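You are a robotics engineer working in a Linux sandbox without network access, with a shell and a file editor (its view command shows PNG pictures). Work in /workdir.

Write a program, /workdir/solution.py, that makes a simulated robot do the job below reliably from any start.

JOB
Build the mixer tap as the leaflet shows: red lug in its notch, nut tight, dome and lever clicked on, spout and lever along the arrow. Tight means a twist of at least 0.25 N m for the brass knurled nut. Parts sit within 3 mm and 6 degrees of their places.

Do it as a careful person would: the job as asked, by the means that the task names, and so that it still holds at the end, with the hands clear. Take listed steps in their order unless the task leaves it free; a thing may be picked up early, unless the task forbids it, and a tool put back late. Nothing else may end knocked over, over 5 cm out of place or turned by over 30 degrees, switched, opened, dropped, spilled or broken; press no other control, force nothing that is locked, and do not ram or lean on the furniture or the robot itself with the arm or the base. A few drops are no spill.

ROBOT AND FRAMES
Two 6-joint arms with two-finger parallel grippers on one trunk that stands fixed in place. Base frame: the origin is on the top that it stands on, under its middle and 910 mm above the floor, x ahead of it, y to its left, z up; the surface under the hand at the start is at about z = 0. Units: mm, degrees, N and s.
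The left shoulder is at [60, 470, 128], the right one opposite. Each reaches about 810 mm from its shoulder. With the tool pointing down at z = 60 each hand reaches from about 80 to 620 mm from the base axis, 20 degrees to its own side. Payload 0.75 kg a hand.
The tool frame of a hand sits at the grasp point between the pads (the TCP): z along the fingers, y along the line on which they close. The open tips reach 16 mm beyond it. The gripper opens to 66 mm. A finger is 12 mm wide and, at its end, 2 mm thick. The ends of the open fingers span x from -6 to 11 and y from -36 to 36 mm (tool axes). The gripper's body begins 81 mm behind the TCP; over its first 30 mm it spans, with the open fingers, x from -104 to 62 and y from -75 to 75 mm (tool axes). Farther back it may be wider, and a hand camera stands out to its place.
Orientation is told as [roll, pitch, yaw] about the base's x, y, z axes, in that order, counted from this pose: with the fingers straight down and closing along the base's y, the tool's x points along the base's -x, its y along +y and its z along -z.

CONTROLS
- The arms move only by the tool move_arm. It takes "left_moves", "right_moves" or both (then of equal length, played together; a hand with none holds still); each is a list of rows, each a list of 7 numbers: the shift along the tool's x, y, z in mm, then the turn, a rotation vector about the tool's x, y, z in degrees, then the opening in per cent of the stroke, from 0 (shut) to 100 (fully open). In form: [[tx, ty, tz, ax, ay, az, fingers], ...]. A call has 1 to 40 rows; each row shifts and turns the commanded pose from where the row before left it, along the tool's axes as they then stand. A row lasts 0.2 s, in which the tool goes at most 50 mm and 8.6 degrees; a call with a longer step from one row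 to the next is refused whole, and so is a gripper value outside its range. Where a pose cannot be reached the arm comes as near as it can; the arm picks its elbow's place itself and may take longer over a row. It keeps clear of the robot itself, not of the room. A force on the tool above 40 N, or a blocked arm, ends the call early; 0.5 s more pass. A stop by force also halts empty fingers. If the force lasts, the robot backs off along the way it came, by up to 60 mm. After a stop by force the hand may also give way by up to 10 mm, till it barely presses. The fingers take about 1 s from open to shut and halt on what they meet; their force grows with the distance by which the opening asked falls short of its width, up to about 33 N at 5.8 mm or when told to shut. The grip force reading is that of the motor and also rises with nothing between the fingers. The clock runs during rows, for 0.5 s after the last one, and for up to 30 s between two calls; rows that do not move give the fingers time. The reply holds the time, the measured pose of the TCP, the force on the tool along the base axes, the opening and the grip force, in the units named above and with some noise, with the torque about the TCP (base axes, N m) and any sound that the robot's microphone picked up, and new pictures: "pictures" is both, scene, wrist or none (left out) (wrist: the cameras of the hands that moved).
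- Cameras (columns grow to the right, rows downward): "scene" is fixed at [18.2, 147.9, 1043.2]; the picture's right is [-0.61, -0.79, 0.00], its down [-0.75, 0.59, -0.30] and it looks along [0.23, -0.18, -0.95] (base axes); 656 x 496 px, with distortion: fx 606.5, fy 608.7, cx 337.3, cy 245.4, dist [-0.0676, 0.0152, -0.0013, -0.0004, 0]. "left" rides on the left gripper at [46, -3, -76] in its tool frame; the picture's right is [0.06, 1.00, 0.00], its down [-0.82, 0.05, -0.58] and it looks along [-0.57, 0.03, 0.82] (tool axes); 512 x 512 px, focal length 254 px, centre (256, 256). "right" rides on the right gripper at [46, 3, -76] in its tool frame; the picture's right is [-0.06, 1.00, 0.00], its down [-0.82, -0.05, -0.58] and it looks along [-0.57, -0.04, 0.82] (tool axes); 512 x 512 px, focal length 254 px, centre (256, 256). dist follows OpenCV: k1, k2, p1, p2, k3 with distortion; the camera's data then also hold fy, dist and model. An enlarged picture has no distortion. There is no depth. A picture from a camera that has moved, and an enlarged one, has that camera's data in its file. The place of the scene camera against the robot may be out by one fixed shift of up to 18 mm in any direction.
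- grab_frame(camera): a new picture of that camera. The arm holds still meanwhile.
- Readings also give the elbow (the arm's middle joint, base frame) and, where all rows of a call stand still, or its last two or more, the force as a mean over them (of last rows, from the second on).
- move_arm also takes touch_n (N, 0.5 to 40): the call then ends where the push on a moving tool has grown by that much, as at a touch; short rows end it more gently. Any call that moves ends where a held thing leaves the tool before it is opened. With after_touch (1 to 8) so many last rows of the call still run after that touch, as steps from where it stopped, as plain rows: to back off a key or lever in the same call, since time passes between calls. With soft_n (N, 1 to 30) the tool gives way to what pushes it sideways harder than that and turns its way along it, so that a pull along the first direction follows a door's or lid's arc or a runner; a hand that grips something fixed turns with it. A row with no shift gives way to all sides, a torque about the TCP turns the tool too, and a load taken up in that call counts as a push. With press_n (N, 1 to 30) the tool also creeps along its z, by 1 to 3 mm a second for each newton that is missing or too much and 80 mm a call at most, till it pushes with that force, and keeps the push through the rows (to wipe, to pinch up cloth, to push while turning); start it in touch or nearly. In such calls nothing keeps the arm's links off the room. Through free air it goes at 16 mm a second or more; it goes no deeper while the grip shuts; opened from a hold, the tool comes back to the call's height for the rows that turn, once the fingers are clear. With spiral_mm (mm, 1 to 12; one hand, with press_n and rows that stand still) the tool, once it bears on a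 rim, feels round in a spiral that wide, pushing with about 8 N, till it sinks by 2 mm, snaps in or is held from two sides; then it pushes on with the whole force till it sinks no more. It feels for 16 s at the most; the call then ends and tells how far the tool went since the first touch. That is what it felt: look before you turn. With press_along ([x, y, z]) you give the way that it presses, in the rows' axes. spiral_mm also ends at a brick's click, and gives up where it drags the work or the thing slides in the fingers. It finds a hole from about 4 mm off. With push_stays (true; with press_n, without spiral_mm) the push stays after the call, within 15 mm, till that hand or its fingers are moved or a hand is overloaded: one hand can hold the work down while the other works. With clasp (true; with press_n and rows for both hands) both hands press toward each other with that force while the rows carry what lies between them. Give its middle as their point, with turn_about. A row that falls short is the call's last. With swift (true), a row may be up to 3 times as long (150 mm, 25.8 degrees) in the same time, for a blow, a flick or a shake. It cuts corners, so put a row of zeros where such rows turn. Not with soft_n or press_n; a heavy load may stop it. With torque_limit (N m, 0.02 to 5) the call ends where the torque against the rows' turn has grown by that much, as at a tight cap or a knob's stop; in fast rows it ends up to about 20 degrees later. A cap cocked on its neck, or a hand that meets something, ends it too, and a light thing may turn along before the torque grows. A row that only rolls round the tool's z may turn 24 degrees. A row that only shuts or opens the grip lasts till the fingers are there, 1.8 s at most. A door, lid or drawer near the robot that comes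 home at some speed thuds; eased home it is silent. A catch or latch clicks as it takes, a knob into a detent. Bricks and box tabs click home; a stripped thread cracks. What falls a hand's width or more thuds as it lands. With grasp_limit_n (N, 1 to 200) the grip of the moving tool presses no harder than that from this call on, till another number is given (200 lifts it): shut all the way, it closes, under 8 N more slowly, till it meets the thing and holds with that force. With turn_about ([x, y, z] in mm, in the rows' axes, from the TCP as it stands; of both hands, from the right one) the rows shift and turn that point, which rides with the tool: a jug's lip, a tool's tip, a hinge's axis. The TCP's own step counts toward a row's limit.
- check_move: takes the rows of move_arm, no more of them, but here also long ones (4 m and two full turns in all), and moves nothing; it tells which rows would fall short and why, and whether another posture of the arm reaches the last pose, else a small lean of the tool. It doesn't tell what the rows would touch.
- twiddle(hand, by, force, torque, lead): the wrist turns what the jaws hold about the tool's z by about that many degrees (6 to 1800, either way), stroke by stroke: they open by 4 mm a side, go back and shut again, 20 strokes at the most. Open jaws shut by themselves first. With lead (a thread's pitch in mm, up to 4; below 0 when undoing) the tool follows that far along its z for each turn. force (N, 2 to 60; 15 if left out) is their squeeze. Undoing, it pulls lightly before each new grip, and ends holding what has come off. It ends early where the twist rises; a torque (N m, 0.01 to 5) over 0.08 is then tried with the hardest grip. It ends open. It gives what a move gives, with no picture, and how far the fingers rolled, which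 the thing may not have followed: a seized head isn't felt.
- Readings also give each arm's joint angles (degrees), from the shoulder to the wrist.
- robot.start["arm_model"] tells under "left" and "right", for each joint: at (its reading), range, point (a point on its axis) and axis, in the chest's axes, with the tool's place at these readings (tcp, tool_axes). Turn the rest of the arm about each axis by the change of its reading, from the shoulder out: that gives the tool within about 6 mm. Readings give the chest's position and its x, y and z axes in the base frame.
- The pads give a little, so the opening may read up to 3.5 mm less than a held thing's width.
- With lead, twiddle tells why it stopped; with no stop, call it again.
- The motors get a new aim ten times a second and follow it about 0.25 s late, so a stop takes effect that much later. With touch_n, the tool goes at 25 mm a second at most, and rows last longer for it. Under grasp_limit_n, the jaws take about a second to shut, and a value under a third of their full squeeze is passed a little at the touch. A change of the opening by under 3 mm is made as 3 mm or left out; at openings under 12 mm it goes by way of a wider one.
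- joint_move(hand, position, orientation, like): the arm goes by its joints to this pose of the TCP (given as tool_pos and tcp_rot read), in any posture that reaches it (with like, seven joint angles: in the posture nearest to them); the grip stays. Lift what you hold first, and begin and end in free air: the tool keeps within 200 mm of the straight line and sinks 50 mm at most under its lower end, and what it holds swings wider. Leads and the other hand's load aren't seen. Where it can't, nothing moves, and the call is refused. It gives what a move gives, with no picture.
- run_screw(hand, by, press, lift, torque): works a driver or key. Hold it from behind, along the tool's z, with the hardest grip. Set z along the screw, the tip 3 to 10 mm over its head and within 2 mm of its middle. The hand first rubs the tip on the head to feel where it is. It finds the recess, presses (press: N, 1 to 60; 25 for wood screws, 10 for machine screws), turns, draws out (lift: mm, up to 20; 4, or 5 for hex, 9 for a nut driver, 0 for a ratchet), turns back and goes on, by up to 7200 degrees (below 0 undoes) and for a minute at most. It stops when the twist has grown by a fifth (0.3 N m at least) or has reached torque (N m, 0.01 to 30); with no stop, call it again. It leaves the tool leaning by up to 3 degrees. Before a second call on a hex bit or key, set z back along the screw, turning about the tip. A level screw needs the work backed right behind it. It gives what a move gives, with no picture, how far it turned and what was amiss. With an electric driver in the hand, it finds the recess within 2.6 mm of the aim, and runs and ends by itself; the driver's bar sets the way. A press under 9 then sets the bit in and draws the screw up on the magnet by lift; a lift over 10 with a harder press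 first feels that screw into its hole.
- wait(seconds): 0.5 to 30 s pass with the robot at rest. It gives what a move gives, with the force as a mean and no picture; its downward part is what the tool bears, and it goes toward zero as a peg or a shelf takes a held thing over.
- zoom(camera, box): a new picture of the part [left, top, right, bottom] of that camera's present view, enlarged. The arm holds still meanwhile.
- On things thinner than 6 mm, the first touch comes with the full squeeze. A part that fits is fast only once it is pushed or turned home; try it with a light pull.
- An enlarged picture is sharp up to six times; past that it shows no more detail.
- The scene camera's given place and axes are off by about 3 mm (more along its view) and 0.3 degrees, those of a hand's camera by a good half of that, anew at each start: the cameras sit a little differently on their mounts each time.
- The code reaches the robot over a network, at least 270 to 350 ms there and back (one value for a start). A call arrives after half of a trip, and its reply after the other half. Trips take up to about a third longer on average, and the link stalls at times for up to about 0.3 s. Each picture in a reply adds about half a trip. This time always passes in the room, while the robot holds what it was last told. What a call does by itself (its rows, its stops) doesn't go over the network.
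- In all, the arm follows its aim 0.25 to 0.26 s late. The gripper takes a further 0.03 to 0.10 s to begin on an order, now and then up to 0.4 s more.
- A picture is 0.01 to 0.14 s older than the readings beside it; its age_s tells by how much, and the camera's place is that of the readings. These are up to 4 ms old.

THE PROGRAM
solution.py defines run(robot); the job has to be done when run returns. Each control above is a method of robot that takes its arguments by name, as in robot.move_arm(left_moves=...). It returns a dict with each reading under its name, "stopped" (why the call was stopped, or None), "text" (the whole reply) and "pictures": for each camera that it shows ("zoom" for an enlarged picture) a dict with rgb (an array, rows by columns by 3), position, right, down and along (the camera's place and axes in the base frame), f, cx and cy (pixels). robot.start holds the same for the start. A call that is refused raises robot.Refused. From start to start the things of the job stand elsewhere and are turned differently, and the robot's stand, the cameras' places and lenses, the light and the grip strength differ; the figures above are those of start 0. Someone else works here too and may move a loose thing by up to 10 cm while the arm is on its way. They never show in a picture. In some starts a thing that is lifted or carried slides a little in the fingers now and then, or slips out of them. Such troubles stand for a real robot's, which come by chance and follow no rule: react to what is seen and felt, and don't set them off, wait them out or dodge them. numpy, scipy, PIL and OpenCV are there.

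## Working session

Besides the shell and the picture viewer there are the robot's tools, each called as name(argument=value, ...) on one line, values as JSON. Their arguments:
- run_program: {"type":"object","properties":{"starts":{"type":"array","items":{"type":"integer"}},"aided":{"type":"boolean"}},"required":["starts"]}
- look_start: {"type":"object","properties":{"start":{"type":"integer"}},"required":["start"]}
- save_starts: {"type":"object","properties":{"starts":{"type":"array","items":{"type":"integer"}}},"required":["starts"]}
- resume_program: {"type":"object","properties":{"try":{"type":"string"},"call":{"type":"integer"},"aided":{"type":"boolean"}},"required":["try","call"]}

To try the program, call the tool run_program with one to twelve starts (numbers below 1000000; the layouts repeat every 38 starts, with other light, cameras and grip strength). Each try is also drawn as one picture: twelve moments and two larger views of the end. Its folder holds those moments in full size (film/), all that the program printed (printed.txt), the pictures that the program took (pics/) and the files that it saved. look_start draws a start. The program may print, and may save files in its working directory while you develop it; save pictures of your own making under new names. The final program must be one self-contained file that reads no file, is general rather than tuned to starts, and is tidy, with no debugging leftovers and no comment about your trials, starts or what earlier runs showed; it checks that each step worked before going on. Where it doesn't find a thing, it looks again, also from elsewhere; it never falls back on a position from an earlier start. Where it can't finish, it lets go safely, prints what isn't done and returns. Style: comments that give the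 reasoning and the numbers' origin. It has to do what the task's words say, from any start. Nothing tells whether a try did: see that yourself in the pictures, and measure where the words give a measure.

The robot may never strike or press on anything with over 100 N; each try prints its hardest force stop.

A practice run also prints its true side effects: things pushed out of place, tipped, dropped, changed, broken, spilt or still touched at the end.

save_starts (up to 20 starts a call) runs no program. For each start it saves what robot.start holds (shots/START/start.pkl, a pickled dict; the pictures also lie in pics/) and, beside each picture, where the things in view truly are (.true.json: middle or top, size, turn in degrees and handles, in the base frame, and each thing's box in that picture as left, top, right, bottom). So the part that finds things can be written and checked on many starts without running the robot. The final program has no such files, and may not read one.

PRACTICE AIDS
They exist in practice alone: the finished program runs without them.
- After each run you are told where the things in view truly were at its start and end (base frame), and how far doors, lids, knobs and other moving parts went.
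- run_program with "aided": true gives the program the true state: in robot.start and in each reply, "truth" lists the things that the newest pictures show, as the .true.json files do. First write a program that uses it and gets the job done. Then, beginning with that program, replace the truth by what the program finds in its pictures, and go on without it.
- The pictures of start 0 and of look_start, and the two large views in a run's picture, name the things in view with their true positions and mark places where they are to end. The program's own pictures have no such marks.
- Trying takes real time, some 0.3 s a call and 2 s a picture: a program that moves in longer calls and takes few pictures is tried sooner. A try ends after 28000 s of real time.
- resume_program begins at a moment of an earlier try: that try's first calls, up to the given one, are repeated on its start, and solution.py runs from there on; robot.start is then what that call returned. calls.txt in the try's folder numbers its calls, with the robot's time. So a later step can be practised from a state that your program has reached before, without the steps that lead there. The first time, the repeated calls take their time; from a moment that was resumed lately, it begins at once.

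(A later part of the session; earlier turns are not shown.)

```bash
cd /workdir; sed -n 1,400p src/k_job*
```

```text
# ---------------------------------------------------------------------------------------------
# The job
# ---------------------------------------------------------------------------------------------
# The leaflet's order, and the heights of each part's origin over the block's top: clear of all
# that is on the tap (the arm sags by 7 mm under the spout), meeting the rim that it has to pass,
# resting loosely, and home.
Seat = namedtuple("Seat", "clear meets rests home")
SEATS = {"spout": Seat(100, 93, 11, 9), "cartridge": Seat(93, 93, 64.6, 64.6),
         "nut": Seat(130.6, 93, 85.9, 81.2), "dome": Seat(130.6, 109, 65.5, 63.5),
         "lever": Seat(130.6, 130.6, 121.5, 120)}
HEADED = ("spout", "cartridge", "lever")  # these end in line with the block; the others are round
PITCH = 1.5
TIGHT = 0.5  # N m: twice what is asked, as the reading carries up to 0.2 of the joints' friction
TAP_TOP = [(x, y, z) for x in (-40, 40) for y in (-40, 40) for z in (0, 110)]


class Job(Bench):
    """Builds the tap. Each step is chosen from what was last seen, so that a slip or a thing that
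    has been moved only means looking again."""

    def __init__(self, robot):
        super().__init__(robot)
        self.fast = set()  # the parts that have clicked, and the nut once it is tight
        self.set_aside = set()  # the parts that have been moved to a better pose
        self.tries = 0  # steps spent on the present part
        self.last_seen = None  # where the part in hand was when it went missing
        self.by_tips = False  # whether a grip has just failed to click the part on
        self.attempt = None  # the hand and its pose with which the present step took its part

    def on_axis(self, z, angle=0.0):
        return self.poses["block"] @ shift(z=z) @ turn(Z, angle)

    def held(self, hand):
        """The held part's pose in the block's axes."""
        return inv(self.poses["block"]) @ hand.pose @ hand.hold

    def press(self, hand, newtons, rows, **options):
        hand.press(-self.poses["block"][:3, 2], newtons, rows, **options)
        log('  press', newtons, options, untwist(self.held(hand)), txt(hand))  #DBG
        self.check_grip(hand)

    # -- looking --------------------------------------------------------------------------------
    def refit(self, hand, name, pose, mm, degrees):
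        """A part's pose from one picture, with the hand staying where it is."""
        points = carry(pose, skin_of(SHAPES[name][:1]) if name == "spout" else SKINS[name])
        if name == "spout":
            points = np.vstack([points, carry(pose @ TUBE, [(0, 0, 45)])])
        view = hand.look(points, 4 + mm)
        others = placed(self.tap(name), self.poses["block"])
        starts = [(1, 0), (3, 0)] + [(2, angle) for angle in (-30, -15, 15, 30) if name == "lever"]
        gripped = frame(GRIPS[name][1] * Z)
        fits = [fit_shape(SHAPES[name], [view], pose @ turn(Z, angle), doubt(mm * k, degrees * k, gripped),
                          reach=4 * k, others=others, guesses=60 * k) for k, angle in starts]
        fit = max(fits, key=lambda fit: fit.score + 0.08 * (fit is fits[0]))  # the expected pose is favoured
        # A held part may have slid down, or swung about the line on which the fingers close. Its true
        # pose then fits by more than 0.5, while the expected one may still catch 0.3 of the edges.
        if hand.load and fit.score < 0.45:
            pads = hand.pose @ frame(PADS)
            starts = [shift(z=-slid) @ pads @ turn(Y, swung) @ inv(pads) @ pose
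                      for slid in (0, 14, 28) for swung in range(-64, 65, 16)]
            shifted = max((fit_shape(SHAPES[name], [view], start, doubt((5, 2, 5), (4, 8, 4), inv(start) @ pads),
                                     reach=10, others=others, guesses=80) for start in starts),
                          key=lambda fit: fit.merit)
            log(' wide', name, fit.score, shifted.score, shifted.merit, untwist(inv(pads) @ shifted.pose @ inv(pose) @ pads))  #DBG
            if shifted.score > max(fit.score + 0.15, 0.45):
                fit = shifted
                fits.append(fit)  #DBG
        log(' refit', name, fit.score, round(fit.seen), fits.index(fit), untwist(inv(pose) @ fit.pose)); keep('refit ' + name, view, [(name, fit.pose)])  #DBG
        # Of the spout a hand on its tube sees little, but the opening already tells that it is there.
        if fit.score < (0.21 if hand.load == "spout" else FOUND):
            raise Missing(name)
        return fit.pose

    def refit_hold(self, hand):
        self.check_grip(hand)
        pose = self.refit(hand, hand.load, hand.pose @ hand.hold, 2, 3)
        hand.hold = inv(hand.pose) @ pose

    def refit_block(self, views, others, but=None, glimpse=False):
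        """The arm's errors change a little with its posture, so the block is fitted anew in the
        posture in which it is worked on. A mere glimpse of it cannot tell that it is gone."""
        block = self.poses["block"]
        for wider in (1, 6):
            cov = doubt(1, 0.5, inv(block) @ views[0].pose) + doubt(
                (1.5 * wider, 1.5 * wider, 0.5), (0.2, 0.2, 0.6 * wider))
            fit = fit_shape(self.tap(but), views, block, cov, reach=4.5 * wider, others=others,
                            guesses=40 * wider, slack=0.12 * len(views) ** 1.5)
            if fit.score > FOUND or glimpse:
                break
        log(' block', fit.score, round(fit.seen), wider, 'top moved', carry(inv(block) @ fit.pose, [0, 0, 93]) - [0, 0, 93], rotvec(inv(block) @ fit.pose))  #DBG
        [keep('block', view, [('block', fit.pose)] + [(n, fit.pose @ s) for n, s in self.seated.items() if n != but]) for view in views]  #DBG
        if fit.score > 0.2:
            self.set_block(fit.pose)
        elif not glimpse:
            raise Missing("block")

    def check(self, name):
        """Measures how a part sits on the tap, and forgets its place if it is not there."""
        believed = self.seated[name]
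        long = name in ("spout", "lever")  # these are seen with their surroundings, in case they have swung
        points = [radius * heading(a) + z * Z for a in range(0, 360, 45)
                  for radius, z in ((45, 0), (85 if long else 45, believed[2, 3] + 65))]
        views = self.close_views(carry(self.poses["block"], points), 215, ["block", *self.seated], 30)
        self.refit_block(views, placed(SHAPES[name], self.poses[name]), name)
        others = placed(self.tap(name), self.poses["block"])

        def best(starts):
            return max((fit_shape(SHAPES[name], views, start, doubt((1.5, 1.5, 4), (2.5, 2.5, 4)), reach=6,
                                  others=others, guesses=60, slack=0.3) for start in starts), key=lambda fit: fit.merit)

        home = SEATS[name].home
        heights = np.arange(home, max(believed[2, 3], home) + (45 if name == "spout" else 12), 8)
        fit = best([self.poses[name]] + [self.on_axis(z, yaw(believed)) for z in heights])
        if long and fit.weakest < 0.35:
            fit = best(fit.pose @ turn(Z, angle) for angle in range(0, 360, 6))
            fit = best([fit.pose] + [self.on_axis(z, yaw(inv(self.poses["block"]) @ fit.pose)) for z in heights])
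        if name == "cartridge":
            start, red = lug_turned(views, fit.pose, others)
            log('  red', red, yaw(inv(fit.pose) @ start))  #DBG
            if red > 0.15:
                fit = fit_shape(SHAPES[name], views, start, doubt(1, (1, 1, 3)), reach=3, others=others, slack=0.3)
        log('check', name, fit.score, fit.parts, untwist(inv(self.poses["block"]) @ fit.pose)); [keep('check ' + name, view, [(name, fit.pose)]) for view in views]  #DBG
        # The spout's ring has the dome's outline, so the dome must show better than the nut under it.
        under = name == "dome" and fit_shape(SHAPES["nut"], views, self.poses["nut"], doubt(1.5, 1.5), reach=3,
                                             others=placed(SHAPES["block"], self.poses["block"]), slack=0.3).score
        if fit.score < max(0.25, under):
            del self.poses[name], self.seated[name]
        else:
            self.note(name, fit.pose)
        if name == "spout" and name in self.seated:
            self.check_heading()

    def check_heading(self):
        """Measures the spout's heading to a degree, by its whole length. It has to be right before
        the click: after that the block turns sooner than the spout."""
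        views = self.close_views(carry(self.poses["spout"], SKINS["spout"]), 270, ["spout"])
        self.refit_block(views, placed(SHAPES["spout"], self.poses["spout"]), "spout")
        others = placed(SHAPES["block"], self.poses["block"])
        fit = max((fit_shape(SHAPES["spout"], views, self.poses["spout"] @ turn(Z, angle), doubt(1, 1.5), reach=5,
                             others=others, slack=0.3) for angle in range(-9, 10, 3)), key=lambda fit: fit.score)
        log('check heading', fit.score, fit.parts, untwist(inv(self.poses["block"]) @ fit.pose)); [keep('check spout', view, [('spout', fit.pose)]) for view in views]  #DBG
        if fit.score > FOUND:
            self.note("spout", fit.pose)

    def note(self, name, pose):
        """Takes down a part's pose, and whether that is on the tap."""
        self.poses[name] = pose
        seat = inv(self.poses["block"]) @ pose
        self.seated.pop(name, None)
        if np.hypot(*seat[:2, 3]) < 25 and tilt(seat) < 40:
            self.seated[name] = seat

    def engaged(self, name, seat):
        """Whether a part at this pose in the block's axes needs no more than pushing or turning."""
        low = SEATS[name].meets - 4 if name == "spout" else SEATS[name].rests + 3.5
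        in_line = name not in ("cartridge", "lever") or abs(yaw(seat)) < 12
        # A nut that hangs on the cartridge's collar is cocked by 6 degrees or more.
        level = tilt(seat) < (3 + self.tries / 2 if name == "nut" else 14)
        return seat[2, 3] < low and np.hypot(*seat[:2, 3]) < 5 and level and in_line

    def is_home(self, name):
        """Heights in pictures are good to 1 or 2 mm only, so the click and the twist decide. The
        cartridge stands 7 mm higher while its lug is on the rim."""
        seat = self.seated.get(name)
        if seat is None or name in HEADED and abs(yaw(seat)) > (5.5 if name == "cartridge" else 6):
            return False
        above = seat[2, 3] - SEATS[name].home
        return above < 3.5 if name == "cartridge" else above < 6 and name in self.fast

    # -- taking and leaving ---------------------------------------------------------------------
    def check_grip(self, hand):
        # The pads give, so the opening reads up to 3.5 mm less than the width.
        if not max(hand.grasp.width - 6, 1) < hand.gap < hand.grasp.width + 5:
            raise Missing(hand.load)

    def take(self, hand, name, grasp):
        """Closes the fingers on the part, after a last look from just short of it."""
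        hand.opening = grasp.opening
        tool = self.poses[name] @ grasp.tool
        self.attempt = hand, tool
        self.go(hand, tool @ shift(z=-45))
        self.note(name, self.refit(hand, name, self.poses[name], 2, 1.5))
        hand.settle(self.poses[name] @ grasp.tool @ shift(z=-35), 1.5)
        if hand.line(self.poses[name] @ grasp.tool, 8, touch_n=22):
            raise Trouble(f"the fingers meet something short of the {name}")
        self.shut(hand, name, grasp)

    def shut(self, hand, name, grasp):
        hand.settle(self.poses[name] @ grasp.tool, 1.2)
        hand.grip(0 if grasp.width < grasp.opening else grasp.opening)
        log(' shut', name, txt(hand))  #DBG
        hand.load, hand.grasp, hand.hold = name, grasp, inv(hand.pose) @ self.poses[name]
        self.check_grip(hand)

    def release(self, hand, sink=0.0):
        """Lets go of the part and draws the fingers back. They first sink by so many mm where the
        part would otherwise stay lying on one of them."""
        self.note(hand.load, shift(z=-sink) @ hand.pose @ hand.hold)
        hand.load = None
        hand.grip(STROKE if sink else hand.grasp.opening)
        if sink:
            hand.line(shift(z=-sink) @ hand.pose, 5)
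        self.back_off(hand, 80 if sink else 45)

    def back_off(self, hand, mm=45):
        for away in (hand.pose @ shift(z=-mm), hand.pose @ shift(z=-45), shift(z=40) @ hand.pose):
            if straight(hand.links, hand.joints, away, 8, 3) is not None:
                hand.line(away, 8)
                break

    def set_down(self, hand, pose):
        """Stands the held part at a pose on the top, the board or the block. It may have slid
        down in the fingers, so the way down ends at a touch."""
        self.go(hand, shift(z=28) @ pose @ inv(hand.hold))
        if not hand.line(shift(z=7) @ pose @ inv(hand.hold), 4, touch_n=10):
            hand.settle(shift(z=7) @ pose @ inv(hand.hold), 2.0)
        for _ in range(6):
            height = hand.pose[2, 3]
            hand.press(-Z, 2, 6)
            if height - hand.pose[2, 3] < 1.5:
                break
        self.release(hand)

    def put_back(self, hand):
        """Sets the held part down where it was taken, after a look at how it hangs: let go askew, it
        would topple and roll. If it has swung, the hand may have room only elsewhere or with the
        part on its side; as a last resort the hand goes back the way it came."""
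        name, pose = hand.load, self.poses[hand.load]

        def cost(way):
            reach = Reach(self.room, hand, floor=floor_under(name, way.poses[-1]))
            return way.cost + reach.cost((at @ inv(hand.hold) for at in way.poses), hand.grasp.opening)

        with suppress(Missing):
            hand.hold = inv(hand.pose) @ self.refit(hand, name, hand.pose @ hand.hold, 2, 3)
        if hand.swung:
            ways = [Way(extra, [shift(z=28) @ end, end])
                    for extra, end in ((40, pose @ hand.grasp.tool @ hand.hold), (0, pose))]
            ways += self.ways_aside(name, frame(pose[:3, 3]) @ DOWN @ hand.hold)
            pose = min(ways, key=cost).poses[-1]
            log('put back', name, cost(ways[0]), cost(ways[1]), min(map(cost, ways)), len(ways), pose[:3, 3], tilt(pose), 'lean', angle_between((pose @ inv(hand.hold))[:3, 2], -Z))  #DBG
        self.set_down(hand, pose)

    def nudge(self, name):
        """Slides a part that cannot be taken where it lies. It weighs 3 N at the most, so a push
        well over the joints' friction means that it is stuck."""
        if not self.inspect(name, [self.poses[name]]):
            return
        hand, first, last = choose_nudge(self.room, name)
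        hand.opening = 0.0
        hand.barred.append(first)  # should this not help, another push is chosen next
        self.go(hand, first @ shift(z=-45))
        hand.settle(first @ shift(z=-35), 2.0)
        if not hand.line(first, 8, touch_n=10):
            hand.settle(first, 2.0)
            hand.line(last, 4, touch_n=10)
            went = (hand.pose - first)[:3, 3] * [1, 1, 0]
            self.note(name, frame(went - 10 * unit(went)) @ self.poses[name])
            hand.line(frame(-8 * unit(went)) @ hand.pose, 4)
        self.back_off(hand, 90)  # to where the gripper's body was: there the fingers can open
        hand.grip(STROKE)

    # -- bringing a part to the tap -------------------------------------------------------------
    def swivel_room(self):
        """The headings of the spout, in steps of 15 degrees, from which it swivels to the arrow
        without striking anything. They may pass 180 degrees, where the long way round is free."""
        solids = self.room.solids(["block", "spout"])
        free = [0]
        for step in (15, -15):
            for angle in range(step, 22 * step, step):
                if min(clear_of(solids, carry(self.on_axis(z, angle), SKINS["spout"])).min()
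                       for z in (9, 100)) < 28:
                    break
                free.append(angle)
        return free

    def ways_home(self, name):
        """A part may go on at another heading than its last one, and be taken afresh there."""
        seat = SEATS[name]
        angles = {"spout": self.swivel_room, "lever": lambda: [0]}.get(name, lambda: range(-180, 180, 15))()
        return [Way(3 + abs(angle) / 90 if angle and name in HEADED else 0,
                    [self.on_axis(z, angle) for z in (seat.clear + 12, max(seat.home, 28))]) for angle in angles]

    def ways_aside(self, name, pose):
        """Where no grasp serves both here and on the tap, the part is first set down in a better
        pose: upright, or lying where a slanted hand can take it. An overturned one is laid on its
        side. The lever's blade bars the way from there, so it is leant on its rim, and let fall
        upright: its centre of gravity is 15 mm high and 22 mm from that rim, which allows 55 degrees."""
        block = self.poses["block"]
        stances = [(0, UPRIGHT)] if name != "spout" else []  # it does not stand without its rest
        if tilt(pose) > 125:
            stances = [(8, SIDE @ turn(Z, angle)) for angle in (45, 135)]
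        elif tilt(pose) > 55 and name == "lever":
            stances = [(0, turn(X, angle)) for angle in (35, -35)]
        elif tilt(pose) > 55 or name == "spout":
            stances += [(8, frame_zx((0, 0, 0), pose[:3, 2] * [1, 1, 0], pose[:3, 0]))]
        if name == "lever":
            stances += [(25, frame(axes=pose[:3, :3]))]  # as a last resort, out of a corner as it lies
        # The top is known to be there only between the part and the block, and a little beside.
        # The board may lie on it; the last millimetres are felt.
        middle = middle_of(name, pose) * [1, 1, 0] + BOARD_TOP * Z
        places = [(0, frame(middle))] + [
            (1 + far / 150, frame(middle + far * heading(bearing(block[:3, 3] - middle) + angle)))
            for far in (90, 180) for angle in range(-80, 81, 40)]
        if name in ("cartridge", "nut", "dome"):
            places += [(0, block @ shift(x, y)) for x in (75, 135) for y in (54, -54)]
        solids = self.room.solids([name, "block"]) + placed(SHAPES["block"][1:], block)
        reaches = [Reach(self.room, hand, [name]) for hand in self.hands]
        ways = []
        for (cost, stance), (far, place), angle in itertools.product(stances, places, range(-180, 180, 15)):
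            end = place @ turn(Z, angle) @ resting(name, stance, 0)
            points, change = carry(end, SKINS[name]), untwist(inv(pose) @ end)
            on_block = place[2, 3] > 30
            if (np.linalg.norm(change[:3]) < 80 and np.linalg.norm(change[3:]) < 40 or on_block and cost
                    or clear_of(solids, points).min() < 8
                    or not on_block and clear_of(placed(SHAPES["block"][:1], block), points + 30 * Z).min() < 20):
                continue
            if cost and name not in ("spout", "lever"):  # it has to be taken again, slanting from its top
                cost += min(reach.cost([end @ across(GRIPS[name][1], bearing(end[2, :2]) + side, lean)])
                            for reach in reaches for side, lean in ((0, 45), (180, -45)))
            if cost < np.inf:
                ways.append(Way(cost + far, [shift(z=28) @ end, end]))
        return sorted(ways, key=lambda way: way.cost)

    def mount(self, name):
        """Takes the part and puts it onto the tap, or at least into a better pose."""
        cost, choice = choose_grasp(self.room, name, self.ways_home(name), False)
        aside = False
        if cost > 12:  # hand and arm would be cramped
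            other_cost, other = choose_grasp(self.room, name, self.ways_aside(name, self.poses[name]), True)
            if other is not None and (choice is None or other_cost < cost + 3 and name not in self.set_aside):
                choice, aside = other, True
        if choice is None:
            return self.nudge(name)
        hand, grasp, way = choice
        self.take(hand, name, grasp)
        was_on = self.seated.pop(name, None)
        hand.rise(30 if was_on is None else max(SEATS[name].clear + 10 - was_on[2, 3], 15))
        self.refit_hold(hand)
        if aside:
            self.set_aside.add(name)
            return self.set_down(hand, way.poses[-1])
        # A part that has slid by 10 mm hangs by its very end, and would swing on the way.
        slid = np.linalg.norm(carry(hand.hold @ grasp.tool, PADS) - PADS)
        log(' slid', name, slid)  #DBG
        if slid > 10 and name != "spout" and was_on is None and self.tries < 10:
            print(f"The {name} has slid in the fingers; taking it afresh.")
            return self.put_back(hand)
        angle = yaw(inv(self.poses["block"]) @ way.poses[-1])
        by_tube = name == "spout" and grasp.width < 30
        snaps = hand.snaps
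        for _ in range(3):
            self.hover(hand, angle, by_tube)
            if self.hang(hand, angle) if by_tube else self.sink(hand, angle):
                break
            hand.rise(max(SEATS[name].clear + 12 - self.held(hand)[2, 3], 10))
        else:
            hand.barred.append(hand.pose)  # another grasp or heading is chosen next
            raise Trouble(f"the {name} does not go down")
        if by_tube:
            # The spout stays cocked where it is let go, or slides down; the fingers allow for both.
            return self.release(hand, sink=max(self.held(hand)[2, 3] - 30, 0.5))
        if name == "nut":  # its flange may bear on the cartridge's collar, 2 mm short of the thread
            self.press(hand, 6, 5, spiral_mm=2)
        if name in ("dome", "lever") and grasp.cost < 1.5:  # the spout's heading is measured first
            self.click(hand, snaps)
        self.press(hand, 1, 8)
        self.release(hand)

    def hover(self, hand, angle, by_tube):
        """Brings the held part over the tap, sees both in the same posture, and lines them up. With
        a grip on the spout's tube a finger hides most of the tap, which is then first seen from a
        way back."""
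        seat = SEATS[hand.load]

        def aim(z):
            tools = [self.on_axis(at, angle) @ inv(hand.hold) for at in (z, max(seat.home, 28))]
            if hand.swung and Reach(self.room, hand, at_tap=True).cost(tools) == np.inf:
                raise Trouble(f"the {hand.load} has swung too far in the fingers")
            return tools[0]

        def see_block(glimpse):
            view = hand.look(carry(self.poses["block"], TAP_TOP), 5)
            self.refit_block([view], placed(SHAPES[hand.load], hand.pose @ hand.hold), glimpse=glimpse)

        if by_tube:
            above, reach = aim(seat.clear + 20), Reach(self.room, hand)
            spots = [shift(*above[:2, :3] @ (x, 0, z)) @ above
                     for x, z in ((-110, -70), (-76, -68), (-110, -20), (-40, -100), (-50, -45))]
            for spot in [spot for spot in spots if reach.cost([spot], hand.gap) < 12][:1]:
                self.go(hand, spot)
                see_block(False)
        self.go(hand, aim(seat.clear + 12))
        for _ in range(3):
            self.refit_hold(hand)
            see_block(by_tube)
            off = np.hypot(*self.held(hand)[:2, 3])
            hand.settle(aim(seat.clear + 7), 1.2, hand.hold[:3, 3])
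            if off < 6:
                break
```

```bash
cd /workdir; sed -n 400,720p src/k_job*
```

```text
                break
        hand.settle(aim(seat.meets + 3), 0.8, hand.hold[:3, 3])
        log(' above', untwist(self.held(hand)), txt(hand))  #DBG

    def hang(self, hand, angle):
        """Slips the spout's ring over the body, and gives whether it is well on. A grip on the tube
        bears little, so it pushes only to feel for the opening; looks tell if the ring goes along."""
        def height():
            self.refit_hold(hand)
            log(' hang', untwist(self.held(hand)), txt(hand))  #DBG
            return self.held(hand)[2, 3]

        hand.line(self.on_axis(90, angle) @ inv(hand.hold), 4)
        self.press(hand, 3, 5)
        if height() > 85:
            self.press(hand, 3, 5, spiral_mm=6)
            if height() > 85:
                return False
        for z in (74, 62):
            if self.held(hand)[2, 3] > z + 4:
                hand.line(self.on_axis(z, angle) @ inv(hand.hold), 5)
                if height() > z + 8:
                    break
        return self.held(hand)[2, 3] < 80

    def sink(self, hand, angle):
        """Lowers the held part with a light push, and gives whether it rests. Where it is held
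        up, it feels round for the opening, or turns to and fro for the notch or the stem's square."""
        name, seat = hand.load, SEATS[hand.load]
        rests = seat.rests + 7 * (name == "cartridge" and abs(angle) > 1)  # the lug lies on the rim

        def above():
            return self.held(hand)[2, 3] - rests

        if self.held(hand)[2, 3] > seat.meets:
            hand.line(self.on_axis(seat.meets - 3, angle) @ inv(hand.hold), 4)
        stalls = 0
        while stalls < 3:
            before = above()
            # A push of 5 N lowers the hand by about 3 mm a row.
            self.press(hand, 5 + 2 * stalls, int(np.clip(before / 3 + 4, 5, 20)))
            stalled = before - above() < 1
            if above() < (4.5 if stalled else 2.5):  # the readings' heights are good to 3 mm
                return True
            stalls += stalled
            if stalled and (name == "cartridge" and above() < 11 or name == "lever" and stalls == 2):
                for turned in (4 * stalls, -8 * stalls, 4 * stalls):
                    self.press(hand, 3, 3 * abs(turned) // 4 + 2, turned=turned)
                    if name == "cartridge" and abs(hand.torque[2]) > 0.3:
                        # The notch holds the lug, with some 4 degrees of play to either side.
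                        self.press(hand, 3, 6, turned=-6 * np.sign(turned))
                        return True
            elif stalled:
                self.press(hand, 6, 5, spiral_mm=2 + stalls)
        return above() < 4.5

    # -- making it fast -------------------------------------------------------------------------
    def click(self, hand, snaps):
        """Pushes the part harder and harder until one more snap has been heard. The pads slide
        down chrome from about 20 N on; then the fingertips on its top get their turn."""
        name, start, hardest = hand.load, self.held(hand), 0.0
        tips = hand.grasp.width == hand.grasp.opening
        down = hand.links.tool(hand.q)[:3, :3].T @ -self.poses["block"][:3, 2]
        for newtons in range(10, 66, 4):
            if hand.snaps > snaps or self.held(hand)[2, 3] < start[2, 3] - 7:  # a click takes 2 mm
                break
            if newtons <= 30:
                self.press(hand, newtons, 6)
            # Beyond what press_n gives, the command is led deeper, up to the robot's stop at 40 N.
            elif hand.move([np.r_[1.5 * down, 0, 0, 0]] + [np.zeros(6)] * 3):
                hardest = 40
                break
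            hardest = max(hardest, hand.force[2])
            log('  click', newtons, untwist(self.held(hand)), txt(hand))  #DBG
        # What bears all that the robot can push has clicked before, or stands too high in the next look.
        if hand.snaps > snaps or tips and hardest > 34:
            self.fast.add(name)
        self.by_tips = name not in self.fast and not tips
        if self.held(hand)[2, 3] < SEATS[name].home - 3:
            hand.hold = inv(hand.pose) @ self.on_axis(SEATS[name].home, yaw(start))

    def push_top(self, name):
        """Clicks a part on with the fingertips."""
        self.by_tips = False
        hand, grasp, _ = choose_stroke(self.room, name, tip_grasps(name), self.poses[name], 0)
        snaps = hand.snaps
        self.take(hand, name, grasp)
        del self.seated[name]
        self.press(hand, 6, 8)
        hand.hold = inv(hand.pose) @ self.poses[name]
        self.click(hand, snaps)
        self.press(hand, 1, 8)
        self.release(hand)

    def arc(self, hand, tool, degrees, lead=0.0, step=7.0):
        """Joint angles that carry this pose of the tool round the tap's axis."""
        block, path = self.poses["block"], [hand.joints]
        for angle in np.linspace(0, degrees, int(abs(degrees) / step) + 2)[1:]:
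            about = block @ shift(z=lead * angle / 360) @ turn(Z, angle) @ inv(block)
            path.append(hand.links.solve(about @ tool, path[-1]))
            if hand.links.margin(path[-1]) < 0:
                raise Trouble("a turn is out of reach")
        return path[1:]

    def push_home(self, name):
        """Takes a part that sits on the tap, swivels it if it is the spout, and clicks it on."""
        angle, degrees = yaw(self.seated[name]), 0.0
        if name == "spout":
            free = self.swivel_room()
            degrees = -min((angle, angle - 360 * np.sign(angle)), key=lambda a: abs(a) + 10 * max(
                a - max(free), min(free) - a, 0))
        options = [grasp for grasp in grasps(name) if grasp.cost < 3]
        hand, grasp, arc = choose_stroke(self.room, name, options, self.on_axis(SEATS[name].home, angle), degrees)
        snaps = hand.snaps
        self.take(hand, name, grasp)
        angle = yaw(self.seated.pop(name))
        # Above its seals the spout turns freely; on them it would drag the block along.
        z = max(self.held(hand)[2, 3], 25 if abs(arc) > 2 else 0)
        hand.settle(self.on_axis(z, angle) @ inv(hand.hold), 2.0, hand.hold[:3, 3])
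        if name == "spout":
            hand.follow(self.arc(hand, self.on_axis(z, angle) @ inv(hand.hold), arc, step=3), spin=4, drag=0)
            hand.settle(self.on_axis(z, angle + arc) @ inv(hand.hold), 1.0, hand.hold[:3, 3])
        if not self.sink(hand, angle + arc):
            raise Trouble(f"the {name} does not go down")
        if arc == degrees:
            self.click(hand, snaps)
        self.press(hand, 1, 8)
        self.release(hand)

    def screw(self):
        """Runs the nut down in strokes, clockwise, and tightens it. Before each new grip the nut is
        seen afresh, so that the fingers close round it and do not drag the block."""
        self.note("nut", self.poses["block"] @ shift(*self.seated["nut"][:3, 3]))
        options = [grasp for grasp in grasps("nut") if grasp.cost < 3]
        hand, grasp, arc = choose_stroke(self.room, "nut", options, self.poses["nut"], -300)
        self.take(hand, "nut", grasp)
        turned = 0.0
        while True:
            self.seated.pop("nut")
            start = self.held(hand)
            tool = self.on_axis(start[2, 3]) @ grasp.tool
            went = self.stroke(hand, tool, arc)
            turned -= went
            log(' stroke', round(went), round(turned), untwist(self.held(hand)), txt(hand))  #DBG
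            # From its first thread to its seat the nut takes three turns.
            if "nut" in self.fast or turned > 5 * 360:
                break
            z = self.held(hand)[2, 3]
            hand.load = None
            hand.grip(STROKE)
            hand.follow(self.arc(hand, self.on_axis(z, went) @ grasp.tool, -went))
            seen = inv(self.poses["block"]) @ self.refit(hand, "nut", self.on_axis(z), 2, 1)
            self.set_block(self.poses["block"] @ shift(*seen[:2, 3]))
            self.note("nut", self.on_axis(seen[2, 3]))
            self.shut(hand, "nut", grasp)
        self.release(hand)

    def stroke(self, hand, tool, arc):
        """One stroke of the nut, slow enough that the stop on torque comes within 0.5 N m. Gives
        how far it went."""
        def resistance():
            return hand.torque @ self.poses["block"][:3, 2]

        went, first = 0.0, yaw(self.held(hand))
        while went > arc + 2:
            block = self.poses["block"]
            here = block @ shift(z=PITCH * went / 360) @ turn(Z, went) @ inv(block) @ tool
            part = max(arc - went, -75)
            stopped = hand.follow(self.arc(hand, here, part, PITCH, 2.4), drag=0, torque_limit=0.2)
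            self.check_grip(hand)
            went += wrap(yaw(self.held(hand)) - first - went)
            log('  turned', round(went, 1), stopped, resistance(), untwist(self.held(hand))[:3], txt(hand))  #DBG
            if stopped or resistance() > 0.25:
                # The wrist gives a degree for 0.14 N m. If it is the seat, the hand stays behind.
                before = yaw(self.held(hand))
                for _ in range(14):
                    if resistance() > TIGHT:
                        print(f"The nut is tight at {resistance():.2f} N m.")
                        self.fast.add("nut")
                        return went
                    if wrap(before - yaw(self.held(hand))) > 5:
                        break
                    hand.follow(self.arc(hand, hand.pose, -1.0))
                    log('   step', round(wrap(yaw(self.held(hand)) - first), 2), resistance(), txt(hand))  #DBG
                went += wrap(yaw(self.held(hand)) - first - went)
            if part > -75 and not stopped:
                break
        return went

    # -- the whole ------------------------------------------------------------------------------
    def advance(self, name):
        """One step toward having this part home, and a look at what came of it."""
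        self.attempt = None
        if name not in self.poses:
            return self.find(name)
        if name not in self.seated or not self.engaged(name, self.seated[name]):
            self.mount(name)
        elif self.by_tips and (name != "spout" or abs(yaw(self.seated[name])) < 3):
            self.push_top(name)
        elif name == "nut":
            self.screw()
        elif name == "cartridge":
            self.mount(name)
        else:
            self.push_home(name)
        self.look_at(name)

    def find(self, name):
        """Finds a part that has been moved or has fallen: near its last place, on the tap, all over."""
        if self.last_seen is None or not self.search_near(name, self.last_seen):
            self.troubles += 1
            self.note(name, self.on_axis(SEATS[name].rests))
            self.look_at(name)
            if name not in self.poses:
                self.search_all(name)
        self.note(name, self.poses[name])

    def look_at(self, name):
        """Looks where the part is believed to be, and forgets that place if it is not there."""
        if name in self.poses:
            self.last_seen = middle_of(name, self.poses[name])
        if name in self.seated:
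            seat = self.seated[name]
            self.check(name)
            if name in self.fast:
                self.confirm_fast(name, seat)
        elif name in self.poses:
            self.fast.discard(name)
            self.inspect(name, [self.poses[name]])

    def confirm_fast(self, name, seat):
        """Chrome can deceive, so it takes three looks from different sides to overrule a click or a twist."""
        for _ in range(2):
            if not self.is_home(name):
                self.troubles += 1
                self.note(name, self.poses["block"] @ seat)
                self.check(name)
        if not self.is_home(name):
            self.fast.discard(name)
            if name in self.seated and self.seated[name][2, 3] < SEATS[name].home + 6:
                raise Lost(f"the {name} has clicked on askew")

    def let_go(self):
        """Frees the hands after a trouble. A part that is still held stays on the tap if it is
        well on, and otherwise goes back to where it was taken."""
        for hand in self.hands:
            name = hand.load
            if name:
                pose, seat = hand.pose @ hand.hold, self.held(hand)
                over_tap = np.hypot(*seat[:2, 3]) < 8
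                moved = pose[:3, 3] - self.poses[name][:3, 3]
                if hand.gap < max(hand.grasp.width - 12, 1):  # it has slipped out, and lies somewhere below
                    print(f"The {name} is not in the fingers.")
                    hand.load, self.last_seen = None, middle_of(name, pose)
                    if over_tap:
                        self.note(name, pose)
                    elif np.linalg.norm(moved) > 45:
                        del self.poses[name]
                elif over_tap and seat[2, 3] < SEATS[name].meets - 6 or np.linalg.norm(moved) < 8:
                    hand.press(-Z, 1, 8)
                    self.release(hand)
                    continue
                else:
                    hand.rise(20)
                    self.put_back(hand)
                    continue
            if not self.parked(hand):
                hand.grip(max(hand.opening, hand.gap + 10) if hand.opening < STROKE - 10 else STROKE)
                self.back_off(hand)

    def build(self, name):
        trouble, self.troubles, self.by_tips, self.last_seen = None, 0, False, None
        for hand in self.hands:
            hand.barred.clear()
        for self.tries in range(30):
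            try:
                if trouble:
                    log('TROUBLE', repr(trouble))  #DBG
                    self.let_go()
                    self.recover(name, trouble)
                    trouble = None
                if self.is_home(name):
                    return
                self.advance(name)
            except (Trouble, self.robot.Refused) as error:
                log(traceback.format_exc(limit=-3))  #DBG
                print(f"Trying again: {error}.")
                trouble = error
        raise Lost(f"the {name} is not home")

    def recover(self, name, trouble):
        """Bars the grasp that has failed, and looks again at whatever may have changed."""
        self.troubles += 1
        if self.attempt:
            self.attempt[0].barred.append(self.attempt[1])
        if isinstance(trouble, Missing) and trouble.args[0] == "block":
            self.find_block(min(self.hands, key=self.parked))
            self.refit_block(self.close_views(carry(self.poses["block"], TAP_TOP), 260, ["block", *self.seated]), [])
        self.look_at(name)

    def run(self):
        self.map_room(self.calibrate())
        for name in SEATS:
            log('=====', name, self.hands[0].reply['time_s'], self.hands[1].reply['time_s'])  #DBG
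            self.build(name)


def run(robot):
    job = Job(robot)
    try:
        job.run()
        print("The tap is built.")
    except Exception as error:  # whatever the cause, the hands still have to let go and get clear
        log(traceback.format_exc())  #DBG
        print(f"Stopped: {error}. Not done: {', '.join(name for name in SEATS if not job.is_home(name))}.")
    for step in (job.let_go, *(lambda hand=hand: job.park(hand) for hand in job.hands)):
        try:
            step()
        except (Trouble, robot.Refused) as error:
            print(f"The hands may not be clear: {error}.")
```

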